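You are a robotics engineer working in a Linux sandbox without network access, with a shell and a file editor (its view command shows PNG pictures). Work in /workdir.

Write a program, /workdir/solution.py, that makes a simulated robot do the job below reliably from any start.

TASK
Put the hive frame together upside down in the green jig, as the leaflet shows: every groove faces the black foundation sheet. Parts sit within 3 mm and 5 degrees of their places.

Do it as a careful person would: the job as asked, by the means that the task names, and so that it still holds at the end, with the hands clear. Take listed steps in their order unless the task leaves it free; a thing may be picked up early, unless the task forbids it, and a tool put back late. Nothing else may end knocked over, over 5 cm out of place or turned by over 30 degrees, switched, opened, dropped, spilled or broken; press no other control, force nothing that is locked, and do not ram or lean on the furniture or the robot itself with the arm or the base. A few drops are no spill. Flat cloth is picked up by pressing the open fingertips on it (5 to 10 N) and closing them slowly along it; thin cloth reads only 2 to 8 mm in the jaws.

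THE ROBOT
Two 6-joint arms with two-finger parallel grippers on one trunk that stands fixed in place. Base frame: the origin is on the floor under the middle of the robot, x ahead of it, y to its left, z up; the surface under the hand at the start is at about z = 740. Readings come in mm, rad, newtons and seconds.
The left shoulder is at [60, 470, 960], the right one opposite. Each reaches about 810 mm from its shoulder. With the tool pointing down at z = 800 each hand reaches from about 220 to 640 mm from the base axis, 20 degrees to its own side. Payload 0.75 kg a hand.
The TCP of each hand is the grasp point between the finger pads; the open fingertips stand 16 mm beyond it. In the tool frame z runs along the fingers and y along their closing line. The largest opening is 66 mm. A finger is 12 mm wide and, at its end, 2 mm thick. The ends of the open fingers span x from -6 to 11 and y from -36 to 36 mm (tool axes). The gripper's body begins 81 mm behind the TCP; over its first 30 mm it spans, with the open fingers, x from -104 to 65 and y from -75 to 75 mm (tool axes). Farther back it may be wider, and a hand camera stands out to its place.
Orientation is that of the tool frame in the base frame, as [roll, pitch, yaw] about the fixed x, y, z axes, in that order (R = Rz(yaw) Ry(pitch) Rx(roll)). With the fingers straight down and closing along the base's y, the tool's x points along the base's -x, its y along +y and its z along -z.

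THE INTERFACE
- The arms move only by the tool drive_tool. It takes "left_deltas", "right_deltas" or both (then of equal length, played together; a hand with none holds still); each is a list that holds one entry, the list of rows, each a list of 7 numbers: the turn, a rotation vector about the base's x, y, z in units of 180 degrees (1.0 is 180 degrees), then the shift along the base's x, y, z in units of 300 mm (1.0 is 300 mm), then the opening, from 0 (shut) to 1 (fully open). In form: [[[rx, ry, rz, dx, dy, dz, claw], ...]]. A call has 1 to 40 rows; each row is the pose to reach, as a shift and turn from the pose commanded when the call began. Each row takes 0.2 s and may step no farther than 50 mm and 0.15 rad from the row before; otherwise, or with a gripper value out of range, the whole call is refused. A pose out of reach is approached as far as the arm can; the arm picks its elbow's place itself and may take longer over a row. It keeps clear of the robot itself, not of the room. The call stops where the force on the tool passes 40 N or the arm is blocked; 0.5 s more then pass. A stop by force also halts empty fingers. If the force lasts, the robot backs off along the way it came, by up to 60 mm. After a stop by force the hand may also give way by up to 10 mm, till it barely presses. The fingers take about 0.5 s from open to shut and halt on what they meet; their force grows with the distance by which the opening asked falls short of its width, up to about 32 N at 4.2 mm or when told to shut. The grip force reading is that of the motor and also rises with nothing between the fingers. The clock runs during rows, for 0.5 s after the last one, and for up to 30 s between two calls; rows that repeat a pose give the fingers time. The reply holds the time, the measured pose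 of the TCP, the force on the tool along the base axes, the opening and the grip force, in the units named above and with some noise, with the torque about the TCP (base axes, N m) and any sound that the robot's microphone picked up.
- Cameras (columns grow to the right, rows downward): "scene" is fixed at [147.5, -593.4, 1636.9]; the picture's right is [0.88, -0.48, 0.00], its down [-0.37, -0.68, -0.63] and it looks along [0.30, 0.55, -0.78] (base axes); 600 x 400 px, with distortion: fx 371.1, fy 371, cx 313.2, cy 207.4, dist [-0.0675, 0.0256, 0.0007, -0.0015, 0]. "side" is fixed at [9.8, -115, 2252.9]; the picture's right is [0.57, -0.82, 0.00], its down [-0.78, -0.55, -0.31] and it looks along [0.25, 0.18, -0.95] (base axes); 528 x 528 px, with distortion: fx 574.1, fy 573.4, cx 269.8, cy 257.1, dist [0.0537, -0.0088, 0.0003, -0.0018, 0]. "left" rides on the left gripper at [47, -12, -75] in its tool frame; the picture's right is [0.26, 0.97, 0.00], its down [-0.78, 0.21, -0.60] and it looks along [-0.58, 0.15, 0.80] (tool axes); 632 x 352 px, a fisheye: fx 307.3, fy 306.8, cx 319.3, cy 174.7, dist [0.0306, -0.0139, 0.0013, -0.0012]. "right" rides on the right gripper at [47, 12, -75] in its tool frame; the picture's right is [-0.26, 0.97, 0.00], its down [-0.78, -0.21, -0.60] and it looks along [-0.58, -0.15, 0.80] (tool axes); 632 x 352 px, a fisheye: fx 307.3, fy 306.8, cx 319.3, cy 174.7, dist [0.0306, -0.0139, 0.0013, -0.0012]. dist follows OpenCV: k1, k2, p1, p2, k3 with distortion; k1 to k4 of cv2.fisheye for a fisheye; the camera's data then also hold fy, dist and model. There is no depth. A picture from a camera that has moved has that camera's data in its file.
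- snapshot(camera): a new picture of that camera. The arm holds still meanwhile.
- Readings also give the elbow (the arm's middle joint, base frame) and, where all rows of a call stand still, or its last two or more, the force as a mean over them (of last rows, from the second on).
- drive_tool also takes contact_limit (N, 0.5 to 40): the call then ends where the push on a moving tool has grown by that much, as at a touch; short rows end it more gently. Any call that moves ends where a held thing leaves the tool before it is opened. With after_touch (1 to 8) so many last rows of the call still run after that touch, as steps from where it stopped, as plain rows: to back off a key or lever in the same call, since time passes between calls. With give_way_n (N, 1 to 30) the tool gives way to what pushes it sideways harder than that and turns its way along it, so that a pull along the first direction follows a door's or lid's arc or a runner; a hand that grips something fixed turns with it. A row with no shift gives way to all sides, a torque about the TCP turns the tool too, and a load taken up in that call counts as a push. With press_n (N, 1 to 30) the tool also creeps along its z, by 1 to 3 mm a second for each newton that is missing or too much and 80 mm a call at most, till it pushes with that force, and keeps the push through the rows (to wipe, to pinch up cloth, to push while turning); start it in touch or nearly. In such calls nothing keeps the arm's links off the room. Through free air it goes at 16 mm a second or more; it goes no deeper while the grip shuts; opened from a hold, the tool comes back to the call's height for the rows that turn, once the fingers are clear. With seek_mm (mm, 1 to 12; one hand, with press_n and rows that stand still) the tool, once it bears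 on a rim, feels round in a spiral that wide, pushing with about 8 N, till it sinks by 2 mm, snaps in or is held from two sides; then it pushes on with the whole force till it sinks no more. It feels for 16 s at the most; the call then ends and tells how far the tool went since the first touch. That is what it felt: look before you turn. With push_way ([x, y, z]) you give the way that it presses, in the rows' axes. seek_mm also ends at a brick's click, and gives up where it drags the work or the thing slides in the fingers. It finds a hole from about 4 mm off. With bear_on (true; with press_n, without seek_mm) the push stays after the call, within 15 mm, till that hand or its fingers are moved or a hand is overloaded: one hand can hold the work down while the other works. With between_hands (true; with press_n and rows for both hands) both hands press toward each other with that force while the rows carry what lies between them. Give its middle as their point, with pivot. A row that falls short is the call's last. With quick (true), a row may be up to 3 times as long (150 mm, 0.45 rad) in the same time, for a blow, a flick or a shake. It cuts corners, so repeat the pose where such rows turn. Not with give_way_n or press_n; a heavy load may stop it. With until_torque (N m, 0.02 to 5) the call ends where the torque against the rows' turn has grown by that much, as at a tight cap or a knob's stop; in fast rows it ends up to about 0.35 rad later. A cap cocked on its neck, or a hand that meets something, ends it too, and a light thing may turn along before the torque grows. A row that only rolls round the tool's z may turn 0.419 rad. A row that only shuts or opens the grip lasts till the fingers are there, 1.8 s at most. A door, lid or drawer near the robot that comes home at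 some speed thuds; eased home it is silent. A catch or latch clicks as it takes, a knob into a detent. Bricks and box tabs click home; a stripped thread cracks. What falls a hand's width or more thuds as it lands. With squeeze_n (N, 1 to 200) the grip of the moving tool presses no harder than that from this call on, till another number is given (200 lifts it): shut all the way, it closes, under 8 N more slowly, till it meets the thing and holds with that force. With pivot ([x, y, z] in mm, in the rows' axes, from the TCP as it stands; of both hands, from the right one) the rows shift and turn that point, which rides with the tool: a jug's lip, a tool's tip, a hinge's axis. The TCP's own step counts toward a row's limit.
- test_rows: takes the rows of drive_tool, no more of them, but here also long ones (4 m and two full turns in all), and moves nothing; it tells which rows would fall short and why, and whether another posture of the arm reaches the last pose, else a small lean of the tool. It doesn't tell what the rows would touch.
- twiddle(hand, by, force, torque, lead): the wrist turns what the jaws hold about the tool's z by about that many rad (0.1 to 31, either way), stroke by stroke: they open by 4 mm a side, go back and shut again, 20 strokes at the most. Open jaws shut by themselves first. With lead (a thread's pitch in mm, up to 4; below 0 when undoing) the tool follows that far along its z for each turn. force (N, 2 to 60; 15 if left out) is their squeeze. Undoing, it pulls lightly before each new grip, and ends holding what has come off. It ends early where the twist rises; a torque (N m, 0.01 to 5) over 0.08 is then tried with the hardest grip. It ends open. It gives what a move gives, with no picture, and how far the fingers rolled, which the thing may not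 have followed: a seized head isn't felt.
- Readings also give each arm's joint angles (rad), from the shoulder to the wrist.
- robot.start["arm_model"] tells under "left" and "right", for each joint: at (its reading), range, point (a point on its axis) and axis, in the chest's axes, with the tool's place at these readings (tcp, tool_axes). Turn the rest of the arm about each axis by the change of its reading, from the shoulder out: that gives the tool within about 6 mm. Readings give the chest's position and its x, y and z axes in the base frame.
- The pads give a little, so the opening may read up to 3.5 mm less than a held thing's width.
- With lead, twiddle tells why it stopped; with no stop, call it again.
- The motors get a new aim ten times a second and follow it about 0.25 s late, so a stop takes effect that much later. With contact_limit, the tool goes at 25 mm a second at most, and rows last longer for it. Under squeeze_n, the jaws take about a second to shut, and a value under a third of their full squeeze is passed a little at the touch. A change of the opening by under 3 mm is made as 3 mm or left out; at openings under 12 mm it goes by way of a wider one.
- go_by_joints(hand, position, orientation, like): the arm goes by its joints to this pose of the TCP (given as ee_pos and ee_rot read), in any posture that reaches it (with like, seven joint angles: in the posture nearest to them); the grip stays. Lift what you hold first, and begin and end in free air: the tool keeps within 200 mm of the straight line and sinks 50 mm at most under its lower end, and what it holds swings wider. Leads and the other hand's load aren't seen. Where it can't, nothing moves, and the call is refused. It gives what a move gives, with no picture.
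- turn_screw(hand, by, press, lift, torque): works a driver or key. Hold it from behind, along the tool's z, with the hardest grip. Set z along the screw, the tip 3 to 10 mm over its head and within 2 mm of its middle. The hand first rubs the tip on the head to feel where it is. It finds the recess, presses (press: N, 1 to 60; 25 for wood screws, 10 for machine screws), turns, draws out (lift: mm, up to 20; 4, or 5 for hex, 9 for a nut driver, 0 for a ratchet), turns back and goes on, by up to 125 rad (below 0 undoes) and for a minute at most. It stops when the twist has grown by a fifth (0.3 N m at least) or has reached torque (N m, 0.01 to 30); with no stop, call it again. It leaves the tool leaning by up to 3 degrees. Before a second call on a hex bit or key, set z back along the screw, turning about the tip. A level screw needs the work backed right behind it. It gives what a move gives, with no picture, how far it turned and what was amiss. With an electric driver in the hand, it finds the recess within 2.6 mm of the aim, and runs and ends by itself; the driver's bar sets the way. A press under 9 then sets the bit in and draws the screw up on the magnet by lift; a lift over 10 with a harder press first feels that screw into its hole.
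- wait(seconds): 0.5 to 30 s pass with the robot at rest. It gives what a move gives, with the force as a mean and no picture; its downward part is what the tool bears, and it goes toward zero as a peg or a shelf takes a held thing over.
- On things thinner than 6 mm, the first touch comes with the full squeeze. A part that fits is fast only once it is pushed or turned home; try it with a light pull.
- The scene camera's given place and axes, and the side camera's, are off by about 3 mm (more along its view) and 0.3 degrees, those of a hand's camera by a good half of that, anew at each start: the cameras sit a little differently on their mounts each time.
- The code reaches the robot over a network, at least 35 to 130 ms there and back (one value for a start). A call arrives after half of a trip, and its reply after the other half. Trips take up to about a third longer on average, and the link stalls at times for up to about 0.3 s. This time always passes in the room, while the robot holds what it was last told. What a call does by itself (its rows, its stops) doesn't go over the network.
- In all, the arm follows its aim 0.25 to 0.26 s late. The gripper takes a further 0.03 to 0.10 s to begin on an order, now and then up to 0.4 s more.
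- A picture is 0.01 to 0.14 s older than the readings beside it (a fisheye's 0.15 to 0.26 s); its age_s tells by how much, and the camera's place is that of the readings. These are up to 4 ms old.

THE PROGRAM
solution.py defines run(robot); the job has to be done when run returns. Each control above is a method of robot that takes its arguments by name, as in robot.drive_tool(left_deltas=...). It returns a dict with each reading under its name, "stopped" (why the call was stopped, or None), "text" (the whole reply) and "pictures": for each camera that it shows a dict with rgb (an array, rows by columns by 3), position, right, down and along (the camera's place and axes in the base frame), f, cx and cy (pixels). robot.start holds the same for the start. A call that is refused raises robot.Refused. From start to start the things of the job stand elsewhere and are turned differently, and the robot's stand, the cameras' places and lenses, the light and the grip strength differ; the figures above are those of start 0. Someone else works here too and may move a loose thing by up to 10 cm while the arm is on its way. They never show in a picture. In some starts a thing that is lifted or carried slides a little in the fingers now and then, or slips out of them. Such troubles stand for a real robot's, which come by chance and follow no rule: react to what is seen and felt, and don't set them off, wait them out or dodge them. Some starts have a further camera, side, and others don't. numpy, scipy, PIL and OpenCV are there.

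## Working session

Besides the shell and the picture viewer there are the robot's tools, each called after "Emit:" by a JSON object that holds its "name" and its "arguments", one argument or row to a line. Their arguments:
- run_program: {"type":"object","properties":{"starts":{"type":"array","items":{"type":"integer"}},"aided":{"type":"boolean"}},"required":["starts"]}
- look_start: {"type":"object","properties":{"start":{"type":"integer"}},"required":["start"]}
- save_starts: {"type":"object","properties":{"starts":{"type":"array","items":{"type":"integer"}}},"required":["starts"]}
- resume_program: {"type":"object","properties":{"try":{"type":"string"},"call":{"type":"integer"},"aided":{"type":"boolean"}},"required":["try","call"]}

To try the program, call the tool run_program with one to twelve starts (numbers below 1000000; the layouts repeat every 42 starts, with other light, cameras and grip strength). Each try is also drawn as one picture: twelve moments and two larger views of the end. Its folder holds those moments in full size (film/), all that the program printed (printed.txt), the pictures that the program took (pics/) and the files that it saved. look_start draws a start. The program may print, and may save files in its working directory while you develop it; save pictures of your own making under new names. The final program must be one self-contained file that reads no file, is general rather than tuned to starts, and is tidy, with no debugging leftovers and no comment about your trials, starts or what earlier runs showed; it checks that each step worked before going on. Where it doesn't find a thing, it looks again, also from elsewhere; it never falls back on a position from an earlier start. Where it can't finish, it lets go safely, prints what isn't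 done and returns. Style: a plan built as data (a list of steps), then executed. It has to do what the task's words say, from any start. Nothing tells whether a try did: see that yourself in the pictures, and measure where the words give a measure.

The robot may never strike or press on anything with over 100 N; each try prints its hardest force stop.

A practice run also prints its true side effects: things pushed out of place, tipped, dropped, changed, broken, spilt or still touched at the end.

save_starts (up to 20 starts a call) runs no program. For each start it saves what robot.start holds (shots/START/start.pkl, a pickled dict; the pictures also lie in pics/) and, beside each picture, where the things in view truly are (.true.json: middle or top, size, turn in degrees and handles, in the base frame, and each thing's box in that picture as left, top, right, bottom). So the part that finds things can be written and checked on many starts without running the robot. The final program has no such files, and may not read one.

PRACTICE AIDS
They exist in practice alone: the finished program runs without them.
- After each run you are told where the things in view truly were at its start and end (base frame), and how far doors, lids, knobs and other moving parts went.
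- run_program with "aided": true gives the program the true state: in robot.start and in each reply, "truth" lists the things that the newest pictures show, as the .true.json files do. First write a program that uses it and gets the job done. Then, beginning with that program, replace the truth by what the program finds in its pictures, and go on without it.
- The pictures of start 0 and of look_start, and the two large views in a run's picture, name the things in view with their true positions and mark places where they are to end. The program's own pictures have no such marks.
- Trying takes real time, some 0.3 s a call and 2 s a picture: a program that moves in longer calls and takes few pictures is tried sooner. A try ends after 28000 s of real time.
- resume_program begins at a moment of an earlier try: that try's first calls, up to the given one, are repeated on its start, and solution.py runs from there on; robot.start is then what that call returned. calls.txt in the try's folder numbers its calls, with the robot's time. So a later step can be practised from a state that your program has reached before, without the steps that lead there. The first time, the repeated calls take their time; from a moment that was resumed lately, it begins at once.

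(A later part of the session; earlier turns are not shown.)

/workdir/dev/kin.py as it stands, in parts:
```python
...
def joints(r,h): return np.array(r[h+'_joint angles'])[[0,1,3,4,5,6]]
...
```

View /workdir/view/a.png

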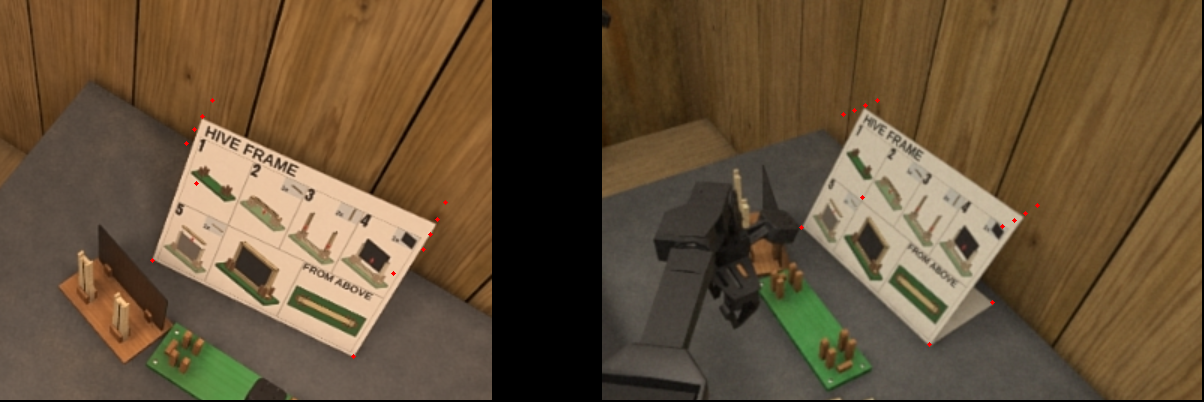

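```bash
mkdir -p /workdir/src; cd /workdir/src; cat > a_geometry.py <<'E'
"""Put a hive frame together upside down in its jig.

Models of the jig and the parts are fitted to the edges in the hand cameras' pictures. One Kalman filter keeps the
places of all things together with the errors of both arms. Grasps, hand-overs, views and paths are searched for
in that model, and the free hand watches each part go in. Lengths are in mm, angles in rad.
"""
import itertools
from collections import namedtuple

import cv2
import numpy as np
from scipy.spatial import ConvexHull
from scipy.spatial.transform import Rotation

TABLE_Z = 740.0
UP = np.array([0.0, 0.0, 1.0])
X, Y, Z = range(3)


class Setback(Exception):
    """A move did not work out; the step starts afresh from what the cameras show."""


# ---------------------------------------------------------------------------------------------------------------------
# Poses: 4 x 4 matrices, singly or in stacks. A twist is a rotation vector followed by a shift.

def norm(v):
    return np.linalg.norm(v, axis=-1)


def unit(v):
    return v / (norm(v)[..., None] + 1e-12)


def about(axis, angle):
    i, j = (axis + 1) % 3, (axis + 2) % 3
    R = np.zeros(np.shape(angle) + (3, 3))
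    R[..., axis, axis] = 1
    R[..., i, i] = R[..., j, j] = np.cos(angle)
    R[..., j, i] = np.sin(angle)
    R[..., i, j] = -np.sin(angle)
    return R


def pose(p=(0, 0, 0), R=np.eye(3)):
    T = np.zeros(np.broadcast_shapes(np.shape(p)[:-1], np.shape(R)[:-2]) + (4, 4))
    T[..., :3, :3], T[..., :3, 3], T[..., 3, 3] = R, p, 1
    return T


def lift(height):
    return pose(np.multiply.outer(height, UP))


def inv(T):
    R = np.swapaxes(T[..., :3, :3], -1, -2)
    return pose(-(R @ T[..., :3, 3:])[..., 0], R)


def apply(T, points):
    return np.asarray(points, float) @ np.swapaxes(T[..., :3, :3], -1, -2) + T[..., None, :3, 3]


def twist(x):
    return pose(x[..., 3:], Rotation.from_rotvec(np.array(x[..., :3])).as_matrix())


def untwist(T):
    return np.concatenate([Rotation.from_matrix(T[..., :3, :3]).as_rotvec(), T[..., :3, 3]], -1)


def adjoint(T):
    R = T[:3, :3]
    return np.block([[R, np.zeros((3, 3))], [np.cross(T[:3, 3], R.T).T, R]])


def frame_along(z, x):
    """Axes whose z runs along the given z and whose x leans toward the given x."""
    z = unit(np.asarray(z, float))
    y = unit(np.cross(z, x))
    return np.stack([np.cross(y, z), y, np.broadcast_to(z, y.shape)], -1)


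def spread(turn, shift, at=np.eye(4)):
    """Covariance of a body's twist, from deviations along the axes of a frame given in the body."""
    A = adjoint(at)
    return A @ np.diag(np.r_[np.ones(3) * turn, np.ones(3) * shift] ** 2) @ A.T


def point_jacobian(points):
    """How points of a body move with its twist."""
    turn = np.cross(np.eye(3), points[:, None]).transpose(0, 2, 1)
    return np.concatenate([turn, np.broadcast_to(np.eye(3), turn.shape)], -1)


# ---------------------------------------------------------------------------------------------------------------------
# The arms

HANDS = ("left", "right")
OTHER = {"left": "right", "right": "left"}
SIGN = {"left": -1, "right": 1}
UPPER_ARM, FOREARM, HAND_LENGTH, FULL_OPENING = np.array([59.5, 0, 300]), 300.0, 199.7, 66.0
STRAIGHT_ELBOW = np.arctan2(UPPER_ARM[X], UPPER_ARM[Z])
JOINT_LOW = np.array([-1.0, -1.2, STRAIGHT_ELBOW + 0.24, -2.9, 0.2, -2.9])
JOINT_HIGH = np.array([2.2, 1.17, 2.7, 2.9, 1.95, 2.9])


def shoulder(hand):
    return np.array([60.0, -470.0 * SIGN[hand], 960.0])


def forward(hand, q):
    """The tool's pose at the joint angles q."""
    s = SIGN[hand]
    upper = about(Z, s * q[..., 0]) @ about(Y, q[..., 1])
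    fore = upper @ about(Y, q[..., 2])
    R = fore @ about(Z, s * q[..., 3]) @ about(Y, q[..., 4]) @ about(Z, s * q[..., 5])
    return pose(shoulder(hand) + upper @ UPPER_ARM + fore[..., Z] * FOREARM + R[..., Z] * HAND_LENGTH, R)


def inverse(hand, T):
    """The joint angles, elbow up and wrist bent forward, that come nearest to the tool pose T."""
    s, upper = SIGN[hand], norm(UPPER_ARM)
    wrist = T[..., :3, 3] - HAND_LENGTH * T[..., :3, Z] - shoulder(hand)
    bend = np.arccos(np.clip((norm(wrist) ** 2 - upper ** 2 - FOREARM ** 2) / (2 * upper * FOREARM), -1, 1))
    swing = np.arctan2(wrist[..., Y], wrist[..., X])
    lean = (np.arctan2(norm(wrist[..., :2]), wrist[..., Z]) - STRAIGHT_ELBOW
            - np.arctan2(FOREARM * np.sin(bend), upper + FOREARM * np.cos(bend)))
    M = about(Y, -(lean + bend + STRAIGHT_ELBOW)) @ about(Z, -swing) @ T[..., :3, :3]
    return np.stack([s * swing, lean, bend + STRAIGHT_ELBOW, s * np.arctan2(M[..., 1, 2], M[..., 0, 2]),
                     np.arccos(np.clip(M[..., 2, 2], -1, 1)), s * np.arctan2(M[..., 2, 1], -M[..., 2, 0])], -1)


def strain(q):
    """A cost for postures near the joints' limits, infinite beyond them."""
    room = np.minimum(q - JOINT_LOW, JOINT_HIGH - q)
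    cost = (np.clip(1 - room / [0.3, 0.15, 0.55, 0.3, 0.35, 0.3], 0, 1) ** 2 * [1, 1, 1.5, 1, 1, 1]).sum(-1)
    return np.where(room.min(-1) > 0, cost, np.inf)


def jacobian(hand, q):
    return untwist(inv(forward(hand, q)) @ forward(hand, q + 1e-5 * np.eye(6))).T * 1e5


def gravity_lever(hand, q):
    """The lever of the hand's weight on each joint, in forearm lengths."""
    heights = (forward(hand, q[..., None, :] + 1e-4 * np.eye(7, 6)) @ [0, 0, -100, 1])[..., Z]
    return (heights[..., 6:] - heights[..., :6]) * 1e4 / FOREARM


# ---------------------------------------------------------------------------------------------------------------------
# Balls (x, y, z, radius) stand in for the arms when clearances and lines of sight are worked out.

BODY_BALLS = np.array(
    [(0, y, -89, 19) for y in (-60, -40, 40, 60)] + [(x, y, -90, 20) for x in (-21, 21) for y in (-25, 0, 25)]
    + [(50, y, -82, 18) for y in (-12, 12)] + [(-50, 0, -110, 18), (0, 0, -125, 36), (0, 0, -160, 44)]
    + [(x, y, z, 22) for x, z in ((-92, -106), (-98, -122), (-78, -120)) for y in (-6, 6)], float)


def finger_balls(opening):
    balls = []
    for z in (15, 10, 4, -3, -11, -20, -30, -41, -52, -64):
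        taper = min(1.0, (17 - z) / 60)
        r = 1.5 + 10 * taper
        across = np.linspace(-3 - 21 * taper + r, 9 + 19 * taper - r, 3)
        balls += [(x, side * (opening / 2 + r), z, r) for x in across for side in (1, -1)]
    return np.array(balls)


def gripper_balls(opening):
    return np.vstack([finger_balls(opening), BODY_BALLS])


def moved(T, balls):
    centres = apply(T, balls[:, :3])
    return np.concatenate([centres, np.broadcast_to(balls[:, 3:], centres.shape[:-1] + (1,))], -1)


def arm_balls(hand, q, on_tool):
    """The given balls on the tool, and those of the arm's links, at the joint angles q."""
    T = forward(hand, q)
    wrist = T[..., :3, 3] - HAND_LENGTH * T[..., :3, Z]
    elbow = shoulder(hand) + about(Z, SIGN[hand] * q[..., 0]) @ about(Y, q[..., 1]) @ UPPER_ARM
    centres = np.stack([wrist + (elbow - wrist) * t for t in np.linspace(0, 1, 6)]
                       + [elbow + (shoulder(hand) - elbow) * t for t in (0.2, 0.4)], -2)
    links = np.concatenate([centres, np.full(centres.shape[:-1] + (1,), 52.0)], -1)
    return np.concatenate([moved(T, on_tool), links], -2)


def box_distance(points, boxes):
    beyond = np.maximum(boxes[..., 0, :] - points, points - boxes[..., 1, :])
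    return norm(np.maximum(beyond, 0)) + np.minimum(beyond.max(-1), 0)


def gaps(balls, solids):
    """Each ball's distance from a list of (pose, boxes), up to 40 mm."""
    gap = np.full(balls.shape[:-1], 40.0)
    for T, boxes in solids:
        local, r = (balls[..., :3] - T[:3, 3]) @ T[:3, :3], balls[..., 3]
        near = box_distance(local, np.array([boxes[:, 0].min(0), boxes[:, 1].max(0)])) - r < gap
        gap[near] = np.minimum(gap[near], box_distance(local[near][:, None], boxes).min(1) - r[near])
    return gap


def ball_gaps(balls, others):
    """Each ball's distance from the nearest of the others."""
    a, b = balls[..., :3], np.swapaxes(others[..., :3], -1, -2)
    square = (a * a).sum(-1)[..., None] + (b * b).sum(-2)[..., None, :] - 2 * a @ b
    return (np.sqrt(np.maximum(square, 0)) - others[..., None, :, 3]).min(-1) - balls[..., 3]


def behind_balls(points, balls, margin=2.5):
    """Which points are hidden by the balls from an eye at the origin."""
    centres = balls[..., :3]
    along = unit(points) @ np.swapaxes(centres, -1, -2)
    inside = ((balls[..., 3] + margin) ** 2 - (centres * centres).sum(-1))[..., None, :] + along ** 2
    return ((inside > 0) & (along > 0) & (along - np.sqrt(np.maximum(inside, 0)) < norm(points)[..., None])).any(-1)


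def behind_boxes(eyes, points, solids, spare=22.0):
    """Which points are hidden from which eyes by boxes that lie farther than `spare` in front of the point."""
    hidden = np.zeros((len(eyes), len(points)), bool)
    for T, boxes in solids:
        origin = apply(inv(T), eyes)[:, None]
        way = apply(inv(T), points) - origin + 1e-9
        for low, high in boxes:
            a, b = (low - origin) / way, (high - origin) / way
            enter, leave = np.minimum(a, b).max(-1), np.maximum(a, b).min(-1)
            hidden |= (enter < leave) & (leave > 0) & (enter < 1 - spare / norm(way))
    return hidden


E
cat > b_shapes.py <<'E'
# ---------------------------------------------------------------------------------------------------------------------
# The things, each a union of convex pieces

GREEN, BROWN, PALE, DARK = range(4)


class Shape:
    """A solid with points along its edges, for fitting to pictures, and boxes, for clearances."""

    def __init__(self, pieces, one_box=False, spacing=2.5):
        self.colours = np.array([colour for colour, _ in pieces])
        boxes = np.array([[corners.min(0), corners.max(0)] for _, corners in pieces])
        self.low, self.high = boxes[:, 0].min(0), boxes[:, 1].max(0)
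        self.middle = (self.low + self.high) / 2
        self.boxes = np.array([[self.low, self.high]]) if one_box else boxes
        faces, points, tangents = [], [], []
        for _, corners in pieces:
            planes = ConvexHull(corners).equations
            planes = planes[np.unique(np.round(planes, 4) + 0.0, axis=0, return_index=True)[1]]
            faces.append(planes)
            on = np.abs(corners @ planes[:, :3].T + planes[:, 3]) < 1e-4
            for i, j in itertools.combinations(range(len(corners)), 2):
                if (on[i] & on[j]).sum() >= 2:
                    edge = corners[j] - corners[i]
                    count = max(1, round(norm(edge) / spacing))
                    points += [corners[i] + edge * (k + 0.5) / count for k in range(count)]
                    tangents += [unit(edge)] * count
        most = max(map(len, faces))
        self.planes = np.array([np.vstack([planes] + [planes[:1]] * (most - len(planes))) for planes in faces])
        self.points, self.tangents = self._true_edges(np.array(points), np.array(tangents))

    def _true_edges(self, points, tangents):
        """Leave out the seams where pieces meet in a flat face or inside the solid."""
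        angles = (np.arange(36) + 0.37) * np.pi / 18
        circle = 0.12 * np.stack([np.cos(angles), np.sin(angles)])
        ring = points[:, None] + (frame_along(tangents, [0.31, 0.57, 0.76])[..., :2] @ circle).transpose(0, 2, 1)
        filled = np.zeros(ring.shape[:2], bool)
        for planes in self.planes:
            filled |= (ring @ planes[:, :3].T + planes[:, 3]).max(-1) < 0
        keep = np.flatnonzero((filled.sum(1) < 36) & (np.abs(filled.sum(1) - 18) > 1))
        keep = keep[np.sort(np.unique(np.round(points[keep] * 2) + 0.0, axis=0, return_index=True)[1])]
        return points[keep], tangents[keep]

    def cast(self, origins, rays):
        """The distance along each ray to the solid, and the colour and normal of the face that it meets."""
        depth, colour, normal = np.full(len(rays), np.inf), np.full(len(rays), -1), np.zeros((len(rays), 3))
        origins, rays = np.broadcast_to(origins, rays.shape), rays + 1e-9
        a, b = (self.low - origins) / rays, (self.high - origins) / rays
        near = np.flatnonzero(np.maximum(a, b).min(1) > np.maximum(np.minimum(a, b).max(1), 0))
        planes, shape = self.planes.reshape(-1, 4), (len(near),) + self.planes.shape[:2]
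        slope = (rays[near] @ planes[:, :3].T).reshape(shape)
        cross = -(origins[near] @ planes[:, :3].T + planes[:, 3]).reshape(shape) / slope
        entries = np.where(slope < 0, cross, -np.inf)
        enter = entries.max(2)
        enter[(enter > np.where(slope < 0, np.inf, cross).min(2)) | (enter < 0)] = np.inf
        row, piece = np.arange(len(near)), enter.argmin(1)
        depth[near], colour[near] = enter[row, piece], self.colours[piece]
        normal[near] = self.planes[piece, entries[row, piece].argmax(1), :3]
        return depth, colour, normal

    def grid(self, spacing):
        axes = [np.linspace(a, b, int(np.ceil((b - a) / spacing)) + 1) for a, b in zip(self.low, self.high)]
        return np.array(list(itertools.product(*axes)))


def cast(scene, rays, origins=np.zeros((1, 3))):
    """The first of a list of (shape, pose) that each ray meets: distance, colour, normal and its index."""
    depth, normal = np.full(len(rays), np.inf), np.zeros((len(rays), 3))
    colour, index = np.full(len(rays), -1), np.full(len(rays), -1)
    for k, (shape, T) in enumerate(scene):
        d, c, n = shape.cast(apply(inv(T), origins), rays @ T[:3, :3])
        first = d < depth
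        depth[first], colour[first], normal[first], index[first] = d[first], c[first], n[first] @ T[:3, :3].T, k
    return depth, colour, normal, index


def box(xs, ys, zs):
    return np.array(list(itertools.product(xs, ys, zs)), float)


def prism(xz, ys):
    return np.array([(x, y, z) for x, z in xz for y in ys], float)


def mirrored(corners, *axes):
    copies = [corners]
    for axis in axes:
        copies += [c * (1 - 2 * np.eye(3)[axis]) for c in copies]
    return copies


def painted(colour, pieces):
    return [(colour, corners) for corners in pieces]


PLATE_HEIGHT, POST_HEIGHT, SLOT_X = 12.0, 55.5, 97.8
LUG_HEIGHT, NOTCH_Z, END_HEIGHT, SHEET_Z = 9.5, 149.5, 159.0, 10.0


def jig_shape():
    """Origin in the middle of the plate's top, x along it."""
    pieces = [(GREEN, box((-150, 150), (-50, 50), (-PLATE_HEIGHT, 0)))]
    for back, front, tip in ((80.25, 92.25, 89.4), (115.3, 103.4, 106.2)):
        post = np.vstack([box((back, front), (14.6, 27.8), (0,)), box((back, tip), (16.1, 27.8), (POST_HEIGHT,)),
                          [(front, 14.6, 48.9), (front, 27.8, 48.9), (back, 14.6, 48.9)]])
        pieces += painted(BROWN, mirrored(post, X, Y))
    return Shape(pieces + painted(BROWN, mirrored(box((123.4, 132.8), (-14.5, 14.5), (0, 15.7)), X)))


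def top_bar_shape():
    """Lying as in the jig, the groove on top."""
    pieces = [box((-92.5, 92.5), (-13.5, 13.5), (0, SHEET_Z))]
    pieces += mirrored(box((-92.5, 92.5), (2.6, 13.5), (SHEET_Z, 18.7)), Y)
    pieces += mirrored(box((92.5, 103.4), (-10.6, 10.6), (0, LUG_HEIGHT)), X)
    pieces += mirrored(box((103.4, 120.65), (-13.5, 13.5), (0, LUG_HEIGHT)), X)
    return Shape(painted(PALE, pieces), one_box=True)


def bottom_bar_shape():
    """Lying as in the jig, the groove underneath."""
    pieces = [box((-92.2, 92.2), (-12.6, 12.6), (4.7, 9.5))] + mirrored(box((-92.2, 92.2), (2.8, 12.6), (0, 4.7)), Y)
    pieces += mirrored(box((92.2, 103.1), (-9.4, 9.4), (4.7, 9.5)), X)
    pieces += mirrored(box((92.2, 103.1), (2.8, 9.4), (0, 4.7)), X, Y)
    return Shape(painted(PALE, pieces), one_box=True)


def end_bar_shape():
    """Standing on its fork, x across its width, the groove on the -y face."""
    faces = (-4.8, 4.8)
    outlines = [[(13.2, 0), (17.5, 0), (17.5, LUG_HEIGHT), (11.3, LUG_HEIGHT), (11.3, 3.5)],
                [(2.1, LUG_HEIGHT), (17.5, LUG_HEIGHT), (17.5, 58.3), (14.2, 66), (2.1, 66)],
                [(2.1, 66), (14.2, 66), (14.2, NOTCH_Z), (5.4, NOTCH_Z), (2.1, 143.3)],
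                [(9.9, NOTCH_Z), (14.2, NOTCH_Z), (14.2, END_HEIGHT), (11.6, END_HEIGHT), (9.9, 155.5)]]
    pieces = [half for outline in outlines for half in mirrored(prism(outline, faces), X)]
    return Shape(painted(PALE, pieces + [box((-5.4, 5.4), (-1.7, 4.8), (LUG_HEIGHT, NOTCH_Z))]), one_box=True)


def sheet_shape():
    """Standing on a long edge, along x."""
    half = [(91.6, 0), (95.5, 3.9), (95.5, 137.1), (91.6, 141)]
    return Shape([(DARK, prism(half + [(-x, z) for x, z in half], (-1.5, 1.5)))])


def rest_shape():
    rails = mirrored(box((67.5, 76), (-48.6, 48.6), (8.7, 20)), X)
    return Shape(painted(BROWN, [box((-90, 90), (-55, 55), (0, 8.7))] + rails))


def rack_shape():
    pieces = [box((-100, 100), (-60, 60), (0, 10))]
    for side in (1, -1):
        pieces += mirrored(box((35, 65), (-30 + side * 5.2, -30 + side * 8.6), (10, 40)), X)
        pieces += mirrored(box((51.2, 62.2), (35 + side * 3, 35 + side * 9), (10, 41)), X)
    return Shape(painted(BROWN, pieces))


def leaflet_shape():
    """The leaning panel, from its foot up along z."""
    return Shape([(PALE, box((-210, 210), (0, 4), (0, 304)))], spacing=8)


SHAPES = {"jig": jig_shape(), "leaflet": leaflet_shape(), "rest": rest_shape(), "rack": rack_shape(),
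          "top bar": top_bar_shape(), "bottom bar": bottom_bar_shape(), "sheet": sheet_shape()}
END_BARS = ("end bar A", "end bar B")
SHAPES.update(dict.fromkeys(END_BARS, end_bar_shape()))

# Things that are looked for together, each with its pose over the table in the group's frame.
GROUPS = {
    "jig": {"jig": lift(PLATE_HEIGHT)},
    "leaflet": {"leaflet": pose(R=about(X, -0.51))},
    "rest": {"rest": pose(), "top bar": pose((0, -30, 20)), "bottom bar": pose((0, 30, 20))},
    "rack": {"rack": pose(), "end bar A": pose((50, -30, 10)), "end bar B": pose((-50, -30, 10)),
             "sheet": pose((0, 35, 10))},
}

# The table, the robot's stand and the neighbouring work place; then the room that unseen things may take up.
FURNITURE = (np.eye(4), np.array([[(-2000, -2000, 0), (2000, 2000, TABLE_Z)], [(-900, -900, 0), (195, 900, 840)],
                                  [(0, -2000, 0), (2000, -585, 860)]], float))
UNSEEN = (np.eye(4), np.array([[(290, -700, 0), (2000, 600, 915)], [(640, -700, 0), (2000, 600, 1010)]], float))


def half_turn(shape, axis):
    return pose(shape.middle) @ pose(R=about(axis, np.pi)) @ pose(-shape.middle)


def grasp_set(shape, pinches):
    """Tool poses on a part, and the width between the pads, from (closing axis, width, contact points)."""
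    tools, widths = [], []
    for axis, width, contacts in pinches:
        sides = frame_along(np.eye(3)[axis], np.eye(3)[(axis + 1) % 3]) @ about(Z, np.arange(36) * np.pi / 18)
        turns = np.concatenate([sides @ about(X, np.pi / 2), sides @ about(X, -np.pi / 2)])
        opened = gripper_balls(width + FINGER_ROOM)
        for contact, depth in itertools.product(contacts, (2, 8)):
            T = pose(contact, turns) @ lift(-depth)
            gap = gaps(moved(T, opened), [(np.eye(4), shape.boxes)])
            clear = (gap.min(1) > 2) & (gap[:, -len(BODY_BALLS):].min(1) > 10)
            tools.append(T[clear])
            widths += [width] * clear.sum()
    return np.concatenate(tools), np.array(widths)


FINGER_ROOM = 15.0
Kind = namedtuple("Kind", "grasps widths symmetries tips gates drops weight groove")
Groove = namedtuple("Groove", "along facing half_length")


def part_kind(name, pinches, symmetry_axes, **rest):
    symmetries = [np.eye(4)] + [half_turn(SHAPES[name], axis) for axis in symmetry_axes]
    return Kind(*grasp_set(SHAPES[name], pinches), np.array(symmetries), **rest)


# tips: the points that go in first. gates: heights over the seat at which the part is lined up. drops: heights at
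# which it may be let go to slide home, where the fingers can't follow it. weight: how much a grip off its middle costs.
KINDS = {
    "top bar": part_kind(
        "top bar", [(Y, 27.0, [(x, 0, 12) for x in range(-75, 76, 15)]),
                    (Z, 18.7, [(x, 0, 9.4) for x in range(-60, 61, 30)])], [Z],
        tips=np.array([(-105, 0, 0), (105, 0, 0.0)]), gates=(POST_HEIGHT + 6,), drops=(0, 6, 12, 18, 26), weight=1.0,
        groove=Groove(X, UP, 80)),
    "bottom bar": part_kind(
        "bottom bar", [(Y, 25.2, [(x, 0, 5) for x in range(-75, 76, 15)]),
                       (Z, 9.5, [(x, 0, 4.8) for x in range(-60, 61, 30)])], [Z],
        tips=np.array([(-98, 0, 0), (98, 0, 0.0)]), gates=(14,), drops=(0,), weight=0.7, groove=Groove(X, -UP, 80)),
    "sheet": part_kind(
        "sheet", [(Y, 3.0, [(x, 0, z) for x in (-82, -66, -45, -22, 0, 22, 45, 66, 82) for z in (13, 128)]
                   + [(x, 0, z) for x in (-82, 82) for z in (30, 50, 70.5, 91, 111)])], [X, Y, Z],
        tips=np.array([(-94, 0, 0), (94, 0, 0.0)]), gates=(END_HEIGHT - SHEET_Z + 3,), drops=(0, 12, 24, 36, 50),
        weight=0.8, groove=None),
}
KINDS.update(dict.fromkeys(END_BARS, part_kind(
    END_BARS[0], [(Y, 9.6, [(0, 0, z) for z in range(26, 140, 16)]),
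                  (X, 28.4, [(0, 0, z) for z in range(80, 141, 20)])], [],
    tips=np.array([(-12, 0, 0), (12, 0, 0.0)]), gates=(POST_HEIGHT + 6, 15), drops=(0,), weight=0.2,
    groove=Groove(Z, np.array([0, -1.0, 0]), 55))))


E
cat > c_vision.py <<'E'
# ---------------------------------------------------------------------------------------------------------------------
# Pictures

def sigmoid(x):
    return 1 / (1 + np.exp(-np.clip(x, -30, 30)))


def sample(image, uv):
    """The image's values at the pixel positions uv."""
    flat = uv.reshape(len(uv), -1, 2).astype(np.float32)
    values = cv2.remap(image, flat[..., 0], flat[..., 1], cv2.INTER_LINEAR, borderMode=cv2.BORDER_REPLICATE)
    return values.reshape(uv.shape[:-1] + image.shape[2:])


class Lens:
    def __init__(self, data):
        self.size = np.array(data["rgb"].shape[1::-1])
        self.focal, self.centre = np.array([data["f"], data["fy"]]), np.array([data["cx"], data["cy"]])
        self.k, self.fisheye = np.array(data["dist"], float), data["model"] == "fisheye"

    def project(self, points):
        k = self.k
        if self.fisheye:
            r = norm(points[..., :2]) + 1e-9
            angle = np.minimum(np.arctan2(r, points[..., Z]), 1.5)
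            flat = points[..., :2] * (angle * np.polyval(np.r_[k[3::-1], 1], angle ** 2) / r)[..., None]
        else:
            x, y = (np.clip(points[..., i] / np.maximum(points[..., Z], 1e-3), -1.5, 1.5) for i in (X, Y))
            r2 = x * x + y * y
            gain = 1 + r2 * (k[0] + r2 * (k[1] + r2 * k[4]))
            flat = np.stack([x * gain + 2 * k[2] * x * y + k[3] * (r2 + 2 * x * x),
                             y * gain + k[2] * (r2 + 2 * y * y) + 2 * k[3] * x * y], -1)
        return flat * self.focal + self.centre

    def rays(self, uv):
        flat = (uv - self.centre) / self.focal
        if self.fisheye:
            angle = r = norm(flat) + 1e-9
            for _ in range(5):
                angle = r / np.polyval(np.r_[self.k[3::-1], 1], angle ** 2)
            return np.concatenate([flat * (np.sin(angle) / r)[..., None], np.cos(angle)[..., None]], -1)
        rays = np.concatenate([flat, np.ones(flat.shape[:-1] + (1,))], -1)
        for _ in range(8):
            rays[..., :2] += (uv - self.project(rays)) / self.focal
        return unit(rays)

    def shows(self, uv, border=4):
        return ((uv > border) & (uv < self.size - 1 - border)).all(-1)

    def pixels(self, step):
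        return np.stack(np.meshgrid(*(np.arange(step // 2, n, step) for n in self.size)), -1)


def camera_pose(data):
    U, _, V = np.linalg.svd(np.array([data["right"], data["down"], data["along"]]).T)
    return pose(data["position"], U @ V)


class Picture:
    """An image with a map for each colour, judged against the grey of the table."""

    def __init__(self, data, camera, balls, grey=None):
        self.lens, self.balls = Lens(data), balls
        self.smooth = cv2.GaussianBlur(data["rgb"].astype(np.float32), (0, 0), 0.65)
        red, green, blue = np.moveaxis(np.log(self.smooth + 6), -1, 0)
        tones = np.stack([red - green, green - blue, green], -1)
        self.grey = self._table_grey(tones, camera, grey)
        redder, yellower, lighter = np.moveaxis(tones - self.grey, -1, 0)
        green = sigmoid((-redder - 0.17) / 0.04) * sigmoid((yellower - 0.1) / 0.05)
        brown = sigmoid((redder - 0.21) / 0.04) * sigmoid((yellower - 0.2) / 0.05) * sigmoid((lighter + 1.25) / 0.1)
        rest = (1 - green) * (1 - brown)
        pale = rest * np.maximum(sigmoid((yellower - 0.13) / 0.03) * sigmoid((lighter + 0.5) / 0.1),
                                 sigmoid((lighter - 0.42) / 0.05))
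        self.maps = np.stack([green, brown, pale, rest * sigmoid((-lighter - 0.62) / 0.1)], -1).astype(np.float32)

    def _table_grey(self, tones, camera, before):
        """The commonest dull tone among the pixels that look at the table."""
        uv = self.lens.pixels(5).reshape(-1, 2)
        rays = self.lens.rays(uv)
        down = rays @ camera[:3, :3].T
        depth = (TABLE_Z - camera[Z, 3]) / np.minimum(down[:, Z], -1e-3)
        x, y, _ = (camera[:3, 3] + down * depth[:, None]).T
        uv = uv[(x > 220) & (x < 700) & (np.abs(y) < 520) & ~behind_balls(rays * depth[:, None], self.balls, 6)]
        colours = self.smooth[uv[:, 1], uv[:, 0]]
        tones = tones[uv[:, 1], uv[:, 0]][(colours.min(1) > 45) & (colours.max(1) < 235)]
        grey = np.array([0.04, 0.04, 4.8]) if before is None else before
        for radius in (0.2, 0.15, 0.1, 0.08, 0.06) if before is None else (0.06, 0.05):
            like = (norm(tones[:, :2] - grey[:2]) < radius) & ((before is None) | (np.abs(tones[:, 2] - grey[2]) < 0.4))
            if like.sum() > 150:
                grey = np.median(tones[like], 0)
        return grey

    def sees(self, points, scene=()):
        """Which points, given in the camera's frame, are in plain view."""
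        seen = self.lens.shows(self.lens.project(points)) & (points[:, Z] > 5)
        seen[seen] = ~behind_balls(points[seen], self.balls)
        seen[seen] = cast(scene, unit(points[seen]))[0] > norm(points[seen]) - 0.4
        return seen


# ---------------------------------------------------------------------------------------------------------------------
# Fitting a shape to a picture. Poses are those of the thing in the camera's frame.

Outline = namedtuple("Outline", "points outward colour crease length")
Fit = namedtuple("Fit", "pose information pull seen matched filled")
PALE_BLOOM = 0.3


def outline(picture, shape, T, others):
    """The shape's edges in view, each with its outward direction in the picture and the colour on its inner side."""
    lens, scene = picture.lens, [(shape, T)] + others
    seen = picture.sees(apply(T, shape.points), scene)
    points = shape.points[seen]
    uv = lens.project(apply(T, points))
    along = lens.project(apply(T, points + shape.tangents[seen])) - uv
    outward = unit(along)[:, ::-1] * [1, -1]
    (_, colour_a, normal_a, thing_a), (_, colour_b, normal_b, thing_b) = (
        cast(scene, lens.rays(uv + side * outward)) for side in (-1.2, 1.2))
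    outward[thing_a != 0] *= -1
    crease = colour_a == colour_b
    keep = ((thing_a == 0) | (thing_b == 0)) & (norm(along) > 0.15) & ~(crease & ((normal_a * normal_b).sum(1) > 0.9))
    return Outline(*(a[keep] for a in (points, outward, np.where(thing_a == 0, colour_a, colour_b), crease, norm(along))))


def pixel_jacobian(lens, T, points):
    """How the pixels of a thing's points move with its twist."""
    seen = apply(T, points)
    by_point = np.stack([lens.project(seen + 0.01 * axis) - lens.project(seen) for axis in T[:3, :3].T], -1) * 100
    return by_point @ point_jacobian(points)


def rough_fit(picture, edges, T, covariance, rng):
    """The likely pose whose outline best has the thing's colour inside and not outside, by sampling."""
    some = rng.permutation(np.flatnonzero(~edges.crease))[:160]
    points, outward, colour = edges.points[some], edges.outward[some], edges.colour[some]
    values, axes = np.linalg.eigh(covariance)
    root = axes * np.sqrt(np.maximum(values, 0))
    to_pixels = pixel_jacobian(picture.lens, T, points) @ root
    mean, scatter = np.zeros(6), np.eye(6) * 1.4
    for _ in range(7):
        width = np.sqrt(((to_pixels @ scatter) ** 2).sum((1, 2)).mean())
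        if width < 1.5:
            break
        blur = float(np.clip(0.3 * width, 1, 8))
        maps = cv2.GaussianBlur(picture.maps, (0, 0), blur)
        tries = mean + np.vstack([np.zeros(6), rng.normal(size=(500, 6)) @ scatter.T])
        uv = picture.lens.project(apply(T @ twist(tries @ root.T), points))
        contrast = sample(maps, uv - (1.5 + blur) * outward) - sample(maps, uv + (1.5 + blur) * outward)
        score = (contrast[:, np.arange(len(some)), colour] * picture.lens.shows(uv)).mean(1)
        best = tries[np.argsort((tries ** 2).sum(1) / 2 - 60 * score)[:24]]
        mean = best[:8].mean(0)
        scatter = np.linalg.cholesky(1.3 * np.cov(best.T) + 0.04 * scatter @ scatter.T)
    return T @ twist(root @ mean)


def find_edges(picture, edges, uv, reach):
    """For each edge point: the offset to the picture's edge, the trust in it, and whether its colour lies inside."""
    steps = np.arange(-reach - 3, reach + 3.01, 0.5)
    line = uv[:, None] + steps[:, None] * edges.outward[:, None]
    beside = edges.outward[:, None, ::-1] * [1, -1]
    profile = sum(sample(picture.smooth, line + k * beside) for k in (-1, 0, 1)) / 3
    slope = np.pad(norm(profile[:, 2:] - profile[:, :-2]), ((0, 0), (1, 1)))
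    row = np.arange(len(uv))
    own = sample(picture.maps, line)[row, :, edges.colour]
    inner, outer = (own[:, :-12] + own[:, 2:-10]) / 2, (own[:, 10:-2] + own[:, 12:]) / 2
    likely = np.where(edges.crease[:, None], 0, np.clip(inner - outer, 0, 1))
    if reach <= 3:
        likely = np.maximum(likely, 0.4 * inner)
    here = slope[:, 6:-6]
    peak = (here >= slope[:, 5:-7]) & (here > slope[:, 7:-5]) & (here > 4)
    score = peak * likely * here / (here + 10) * np.exp(-0.5 * (steps[6:-6] / reach) ** 2)
    k = score.argmax(1)
    a, b, c = (slope[row, k + 6 + d] for d in (-2, 0, 2))
    offset = steps[k + 6] + np.clip(0.5 * (a - c) / np.minimum(a - 2 * b + c, -1e-3), -0.5, 0.5)
    trust = np.where(score[row, k] > 0.15, score[row, k], 0)
    return offset, trust, inner[:, 2 * reach]


def fit_shape(picture, shape, guess, covariance, others, rng):
    """Fit the shape near the guessed pose. None if too little of it is in view."""
    T, edges = guess, outline(picture, shape, guess, others)
    if (~edges.crease).sum() < 12:
        return None
    T = rough_fit(picture, edges, T, covariance, rng)
    prior = np.linalg.inv(covariance + spread(1e-4, 0.02))
    for stage, reach in enumerate((6, 5, 4, 3, 3, 2, 2)):
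        if stage in (0, 3):
            edges = outline(picture, shape, T, others)
            if (~edges.crease).sum() < 12:
                return None
        offset, trust, inside = find_edges(picture, edges, picture.lens.project(apply(T, edges.points)), reach)
        bloom = ~edges.crease * 1.0
        offset -= PALE_BLOOM * bloom * (edges.colour == PALE)
        weight = trust / (1 + (4 * offset / reach) ** 2) ** 2 * np.minimum(edges.length, 1) * (2 / reach) ** 2
        J = np.einsum("ni,nij->nj", edges.outward, pixel_jacobian(picture.lens, T, edges.points))
        # All outlines may look a little too wide or too narrow; that common offset is eliminated.
        J = np.column_stack([J, bloom, offset])
        sums = J.T @ (J * weight[:, None])
        sums -= np.outer(sums[6], sums[6]) / (sums[6, 6] + 1 / 0.3 ** 2)
        information, pull = sums[:6, :6], sums[:6, 7]
        step = np.linalg.solve(information + prior, pull - prior @ untwist(inv(guess) @ T))
        T, pull = T @ twist(step), pull - information @ step
    rim = ~edges.crease
    matched = (trust > 0) & (np.abs(offset) < 1.2)
    return Fit(T, information, pull, rim.sum(), matched[rim].mean(), inside[rim].mean())


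def is_sound(fit):
    return fit is not None and fit.filled > 0.55 and fit.matched > 0.5


def groove_evidence(picture, shape, groove, T, others):
    """Above zero if the picture shows the groove on the face where the pose T has it, below if on the other."""
    along = np.eye(3)[groove.along]
    across = np.cross(along, groove.facing)
    for side in (1, -1):
        face = side * groove.facing
        line = shape.middle + face * (shape.high - shape.middle + 0.1) + np.outer(
            np.linspace(-groove.half_length, groove.half_length, 30), along)
        line, normal, sideways = apply(T, line), T[:3, :3] @ face, T[:3, :3] @ across
        strips = line[:, None] + np.outer([-7, -1.5, 0, 1.5, 7], sideways)
        uv = picture.lens.project(strips)
        seen = picture.sees(strips.reshape(-1, 3), others).reshape(-1, 5).all(1)
        seen &= (unit(line) @ normal < -0.3) & (norm(uv[:, 0] - uv[:, 4]) > 10)
        if seen.sum() >= 6:
            light = np.log(sample(picture.smooth, uv[seen]).mean(-1) + 6)
            contrast = np.median(light[:, [0, 4]].min(1) - light[:, 1:4].min(1))
            return side * float(np.clip(contrast / 0.09 - 1, -1, 1))
    return 0.0


def search_table(views, members, cell=5.0, count=1):
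    """The places on the table where a group of (shape, pose) best matches the colours in (picture, camera) views."""
    corners = np.vstack([apply(T, shape.grid(1e3)) for shape, T in members])
    low, high = corners.min(0) - 15, corners.max(0) + 15
    step = max(5.0, np.sqrt((high - low)[:2].prod() / 900))
    above = box(np.arange(low[X], high[X], step), np.arange(low[Y], high[Y], step), (500,))
    depth, colour, _, _ = cast(members, np.tile(-UP, (len(above), 1)), above)
    colours = sorted(set(colour) - {-1})
    marks = [(above[colour == c] - np.outer(depth[colour == c], UP), c, 1.0) for c in colours]
    tall = [(shape, T) for shape, T in members if np.ptp(apply(T, shape.grid(1e3))[:, Z]) > 100]
    marks += [(apply(T, 0.8 * shape.grid(16) + 0.2 * shape.middle), shape.colours[0], 1 / len(tall)) for shape, T in tall]
    level = min(20.0, corners[:, Z].max()) * 0.7
    marks += [(above[colour != c] * [1, 1, 0] + level * UP, c, -1.0) for c in colours]
    xs, ys = np.arange(200, 950, cell), np.arange(-640, 640, cell)
    layers = {}

    def layer(z):
        if z not in layers:
            points, total, seen_by = box(xs, ys, (TABLE_Z + z,)), 0, 0.3
            for picture, camera in views:
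                local = apply(inv(camera), points)
                uv = picture.lens.project(local)
                seen = (picture.lens.shows(uv) & (local[:, Z] > 5)).reshape(len(xs), len(ys), 1)
                uv = uv.reshape(len(xs), len(ys), 2)
                seen = seen * sample(picture.unexplained, uv)[..., None]
                total, seen_by = total + seen * sample(picture.maps, uv), seen_by + seen
            layers[z] = (total / seen_by).astype(np.float32)
        return layers[z]

    size = int(norm(np.maximum(-low, high)[:2]) / cell) + 2
    yaws = np.arange(0, 2 * np.pi, np.pi / 36)
    scores = np.zeros((len(yaws), len(xs), len(ys)), np.float32)
    for points, c, weight in marks:
        points = points[np.linspace(0, len(points) - 1, min(len(points), 110)).astype(int)]
        heights = np.where(points[:, Z] < 30, np.round(points[:, Z] / 10) * 10, np.round(points[:, Z] / 20) * 20)
        padded = {z: np.pad(layer(z)[..., c], size) * np.float32(weight / len(points)) for z in set(heights)}
        for score, yaw in zip(scores, yaws):
            for (i, j), z in zip(np.round((points @ about(Z, yaw).T)[:, :2] / cell).astype(int) + size, heights):
                score += padded[z][i:i + len(xs), j:j + len(ys)]
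    found = []
    for _ in range(count):
        k, i, j = np.unravel_index(scores.argmax(), scores.shape)
        found.append((scores[k, i, j] / sum(max(w, 0) for *_, w in marks), pose((xs[i], ys[j], TABLE_Z), about(Z, yaws[k]))))
        scores[:, max(i - 8, 0):i + 9, max(j - 8, 0):j + 9] = -1
    return found


E
cat > d_belief.py <<'E'
# ---------------------------------------------------------------------------------------------------------------------
# What is known: a Kalman filter over the arms' errors, the cameras' mounts and the things' poses

class Belief:
    """Each frame hangs on a parent (or the room) by a fixed pose and an uncertain twist."""

    WOBBLE = spread(0.003, 0.5)

    def __init__(self, frames):
        names = [(hand, part) for hand in HANDS for part in ("offset", "sag")] + list(HANDS) + list(frames)
        self.slot = {name: slice(6 * k, 6 * k + 6) for k, name in enumerate(names)}
        self.x, self.P = np.zeros(6 * len(names)), np.zeros((6 * len(names),) * 2)
        self.anchor, self.joints = {}, {}
        for hand in HANDS:
            self.loosen((hand, "offset"), np.diag([0.025, 0.025, 0.03, 0.04, 0.04, 0.04]) ** 2)
            self.loosen((hand, "sag"), np.diag([0, 0.005, 0.008, 0.02, 0.02, 0]) ** 2)
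            self.reset(hand, np.eye(4), self.WOBBLE)

    def reset(self, name, T, covariance, parent=None):
        slot = self.slot[name]
        self.anchor[name] = (parent, T)
        self.x[slot] = self.P[slot] = self.P[:, slot] = 0
        self.loosen(name, covariance)

    def loosen(self, name, covariance):
        self.P[self.slot[name], self.slot[name]] += covariance

    def set_joints(self, hand, q):
        """Take new readings; the part of the arm's error that has no model is forgotten as the arm moves."""
        travel = norm(q - self.joints.get(hand, q))
        keep, slot = np.exp(-travel / 0.5), self.slot[hand]
        self.joints[hand] = q
        self.x[slot] *= keep
        self.P[slot] *= keep
        self.P[:, slot] *= keep
        self.loosen(hand, (1 - keep ** 2) * self.WOBBLE)

    def joint_error(self, hand, q):
        return self.x[self.slot[hand, "offset"]] + self.x[self.slot[hand, "sag"]] * gravity_lever(hand, q)

    def true_joints(self, hand):
        return self.joints[hand] + self.joint_error(hand, self.joints[hand])

    def joints_for(self, hand, T):
        """The true joint angles that put the tool at T."""
        return inverse(hand, T @ inv(twist(self.x[self.slot[hand]])))

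    def frame(self, name):
        """A frame's pose, and how its twist depends on the state."""
        T, B = np.eye(4), np.zeros((6, len(self.x)))
        if name is None:
            return T, B
        parent, local = self.anchor[name]
        if name in HANDS:
            q = self.true_joints(name)
            T, J = forward(name, q), jacobian(name, q)
            B[:, self.slot[name, "offset"]], B[:, self.slot[name, "sag"]] = J, J * gravity_lever(name, q)
        else:
            T, B = self.frame(parent)
        local = local @ twist(self.x[self.slot[name]])
        B = adjoint(inv(local)) @ B
        B[:, self.slot[name]] += np.eye(6)
        return T @ local, B

    def pose(self, name):
        return self.frame(name)[0]

    def _between(self, base, name):
        (base_pose, base_B), (T, B) = self.frame(base), self.frame(name)
        T = inv(base_pose) @ T
        return T, B - adjoint(inv(T)) @ base_B

    def relative(self, base, name):
        """The pose of one frame in another, and the covariance of its twist."""
        T, B = self._between(base, name)
        return T, B @ self.P @ B.T

    def doubt(self, base, name, points):
        """Covariances, along the room's axes, of where points of one frame lie relative to another."""
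        J = self.pose(name)[:3, :3] @ point_jacobian(points)
        return J @ self.relative(base, name)[1] @ J.transpose(0, 2, 1)

    def hang(self, name, parent):
        """Let a frame ride on another parent from now on."""
        T, B = self._between(parent, name)
        change = np.eye(len(self.x))
        change[self.slot[name]] = B
        self.P = change @ self.P @ change.T
        self.anchor[name], self.x[self.slot[name]] = (parent, T), 0

    def shift(self, name, change):
        """Move a frame by a known amount, given in its own axes."""
        parent, local = self.anchor[name]
        slot, A = self.slot[name], adjoint(inv(change))
        self.anchor[name] = (parent, local @ twist(self.x[slot]) @ change)
        self.x[slot] = 0
        self.P[slot] = A @ self.P[slot]
        self.P[:, slot] = self.P[:, slot] @ A.T

    def update(self, base, name, measured, information, pull=np.zeros(6), noise=np.zeros((6, 6))):
        """Take in a measurement of one frame's pose in another."""
        before = self.x.copy()
        for _ in range(3):
            T, B = self._between(base, name)
            miss = untwist(inv(measured) @ T) + B @ (before - self.x)
            gain = self.P @ B.T @ np.linalg.inv(np.eye(6) + information @ (B @ self.P @ B.T + noise))
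            self.x = before + gain @ (pull - information @ miss)
        self.P -= gain @ information @ B @ self.P
        self.P = (self.P + self.P.T) / 2


E
cat a_geometry.py b_shapes.py c_vision.py d_belief.py > /tmp/core.py; cd /tmp; python -c "
import time;t=time.time()
from core import *
print(time.time()-t)
for k,v in KINDS.items(): print(k,len(v.grasps),len(SHAPES[k].points))
q=np.array([.5,.3,1.2,.4,1.,-.7])
for h in HANDS: print(inverse(h,forward(h,q))-q, gravity_lever(h,q))
T=KINDS['top bar'].grasps;print(T[0].round(2),T[-1].round(2))
"
```

```text
1.2750141620635986
top bar 1244 878
bottom bar 1390 752
sheet 1500 528
end bar A 1154 538
end bar B 1154 538
[-5.55111512e-17  0.00000000e+00  6.66133815e-16  2.22044605e-16
 -4.44089210e-16 -1.11022302e-16] [ 0.          1.67985713  1.19481701 -0.10864044  0.18474121  0.        ]
[-5.55111512e-17  0.00000000e+00  6.66133815e-16  2.22044605e-16
 -4.44089210e-16 -1.11022302e-16] [ 0.          1.67985713  1.19481701 -0.10864044  0.18474121  0.        ]
[[  0.87   0.    -0.5  -74.  ]
 [  0.     1.     0.    -0.  ]
 [  0.5   -0.     0.87  10.27]
 [  0.     0.     0.     1.  ]] [[ 0.98  0.    0.17 58.61]
 [-0.17  0.    0.98 -7.88]
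 [ 0.   -1.    0.    9.4 ]
 [ 0.    0.    0.    1.  ]]
```

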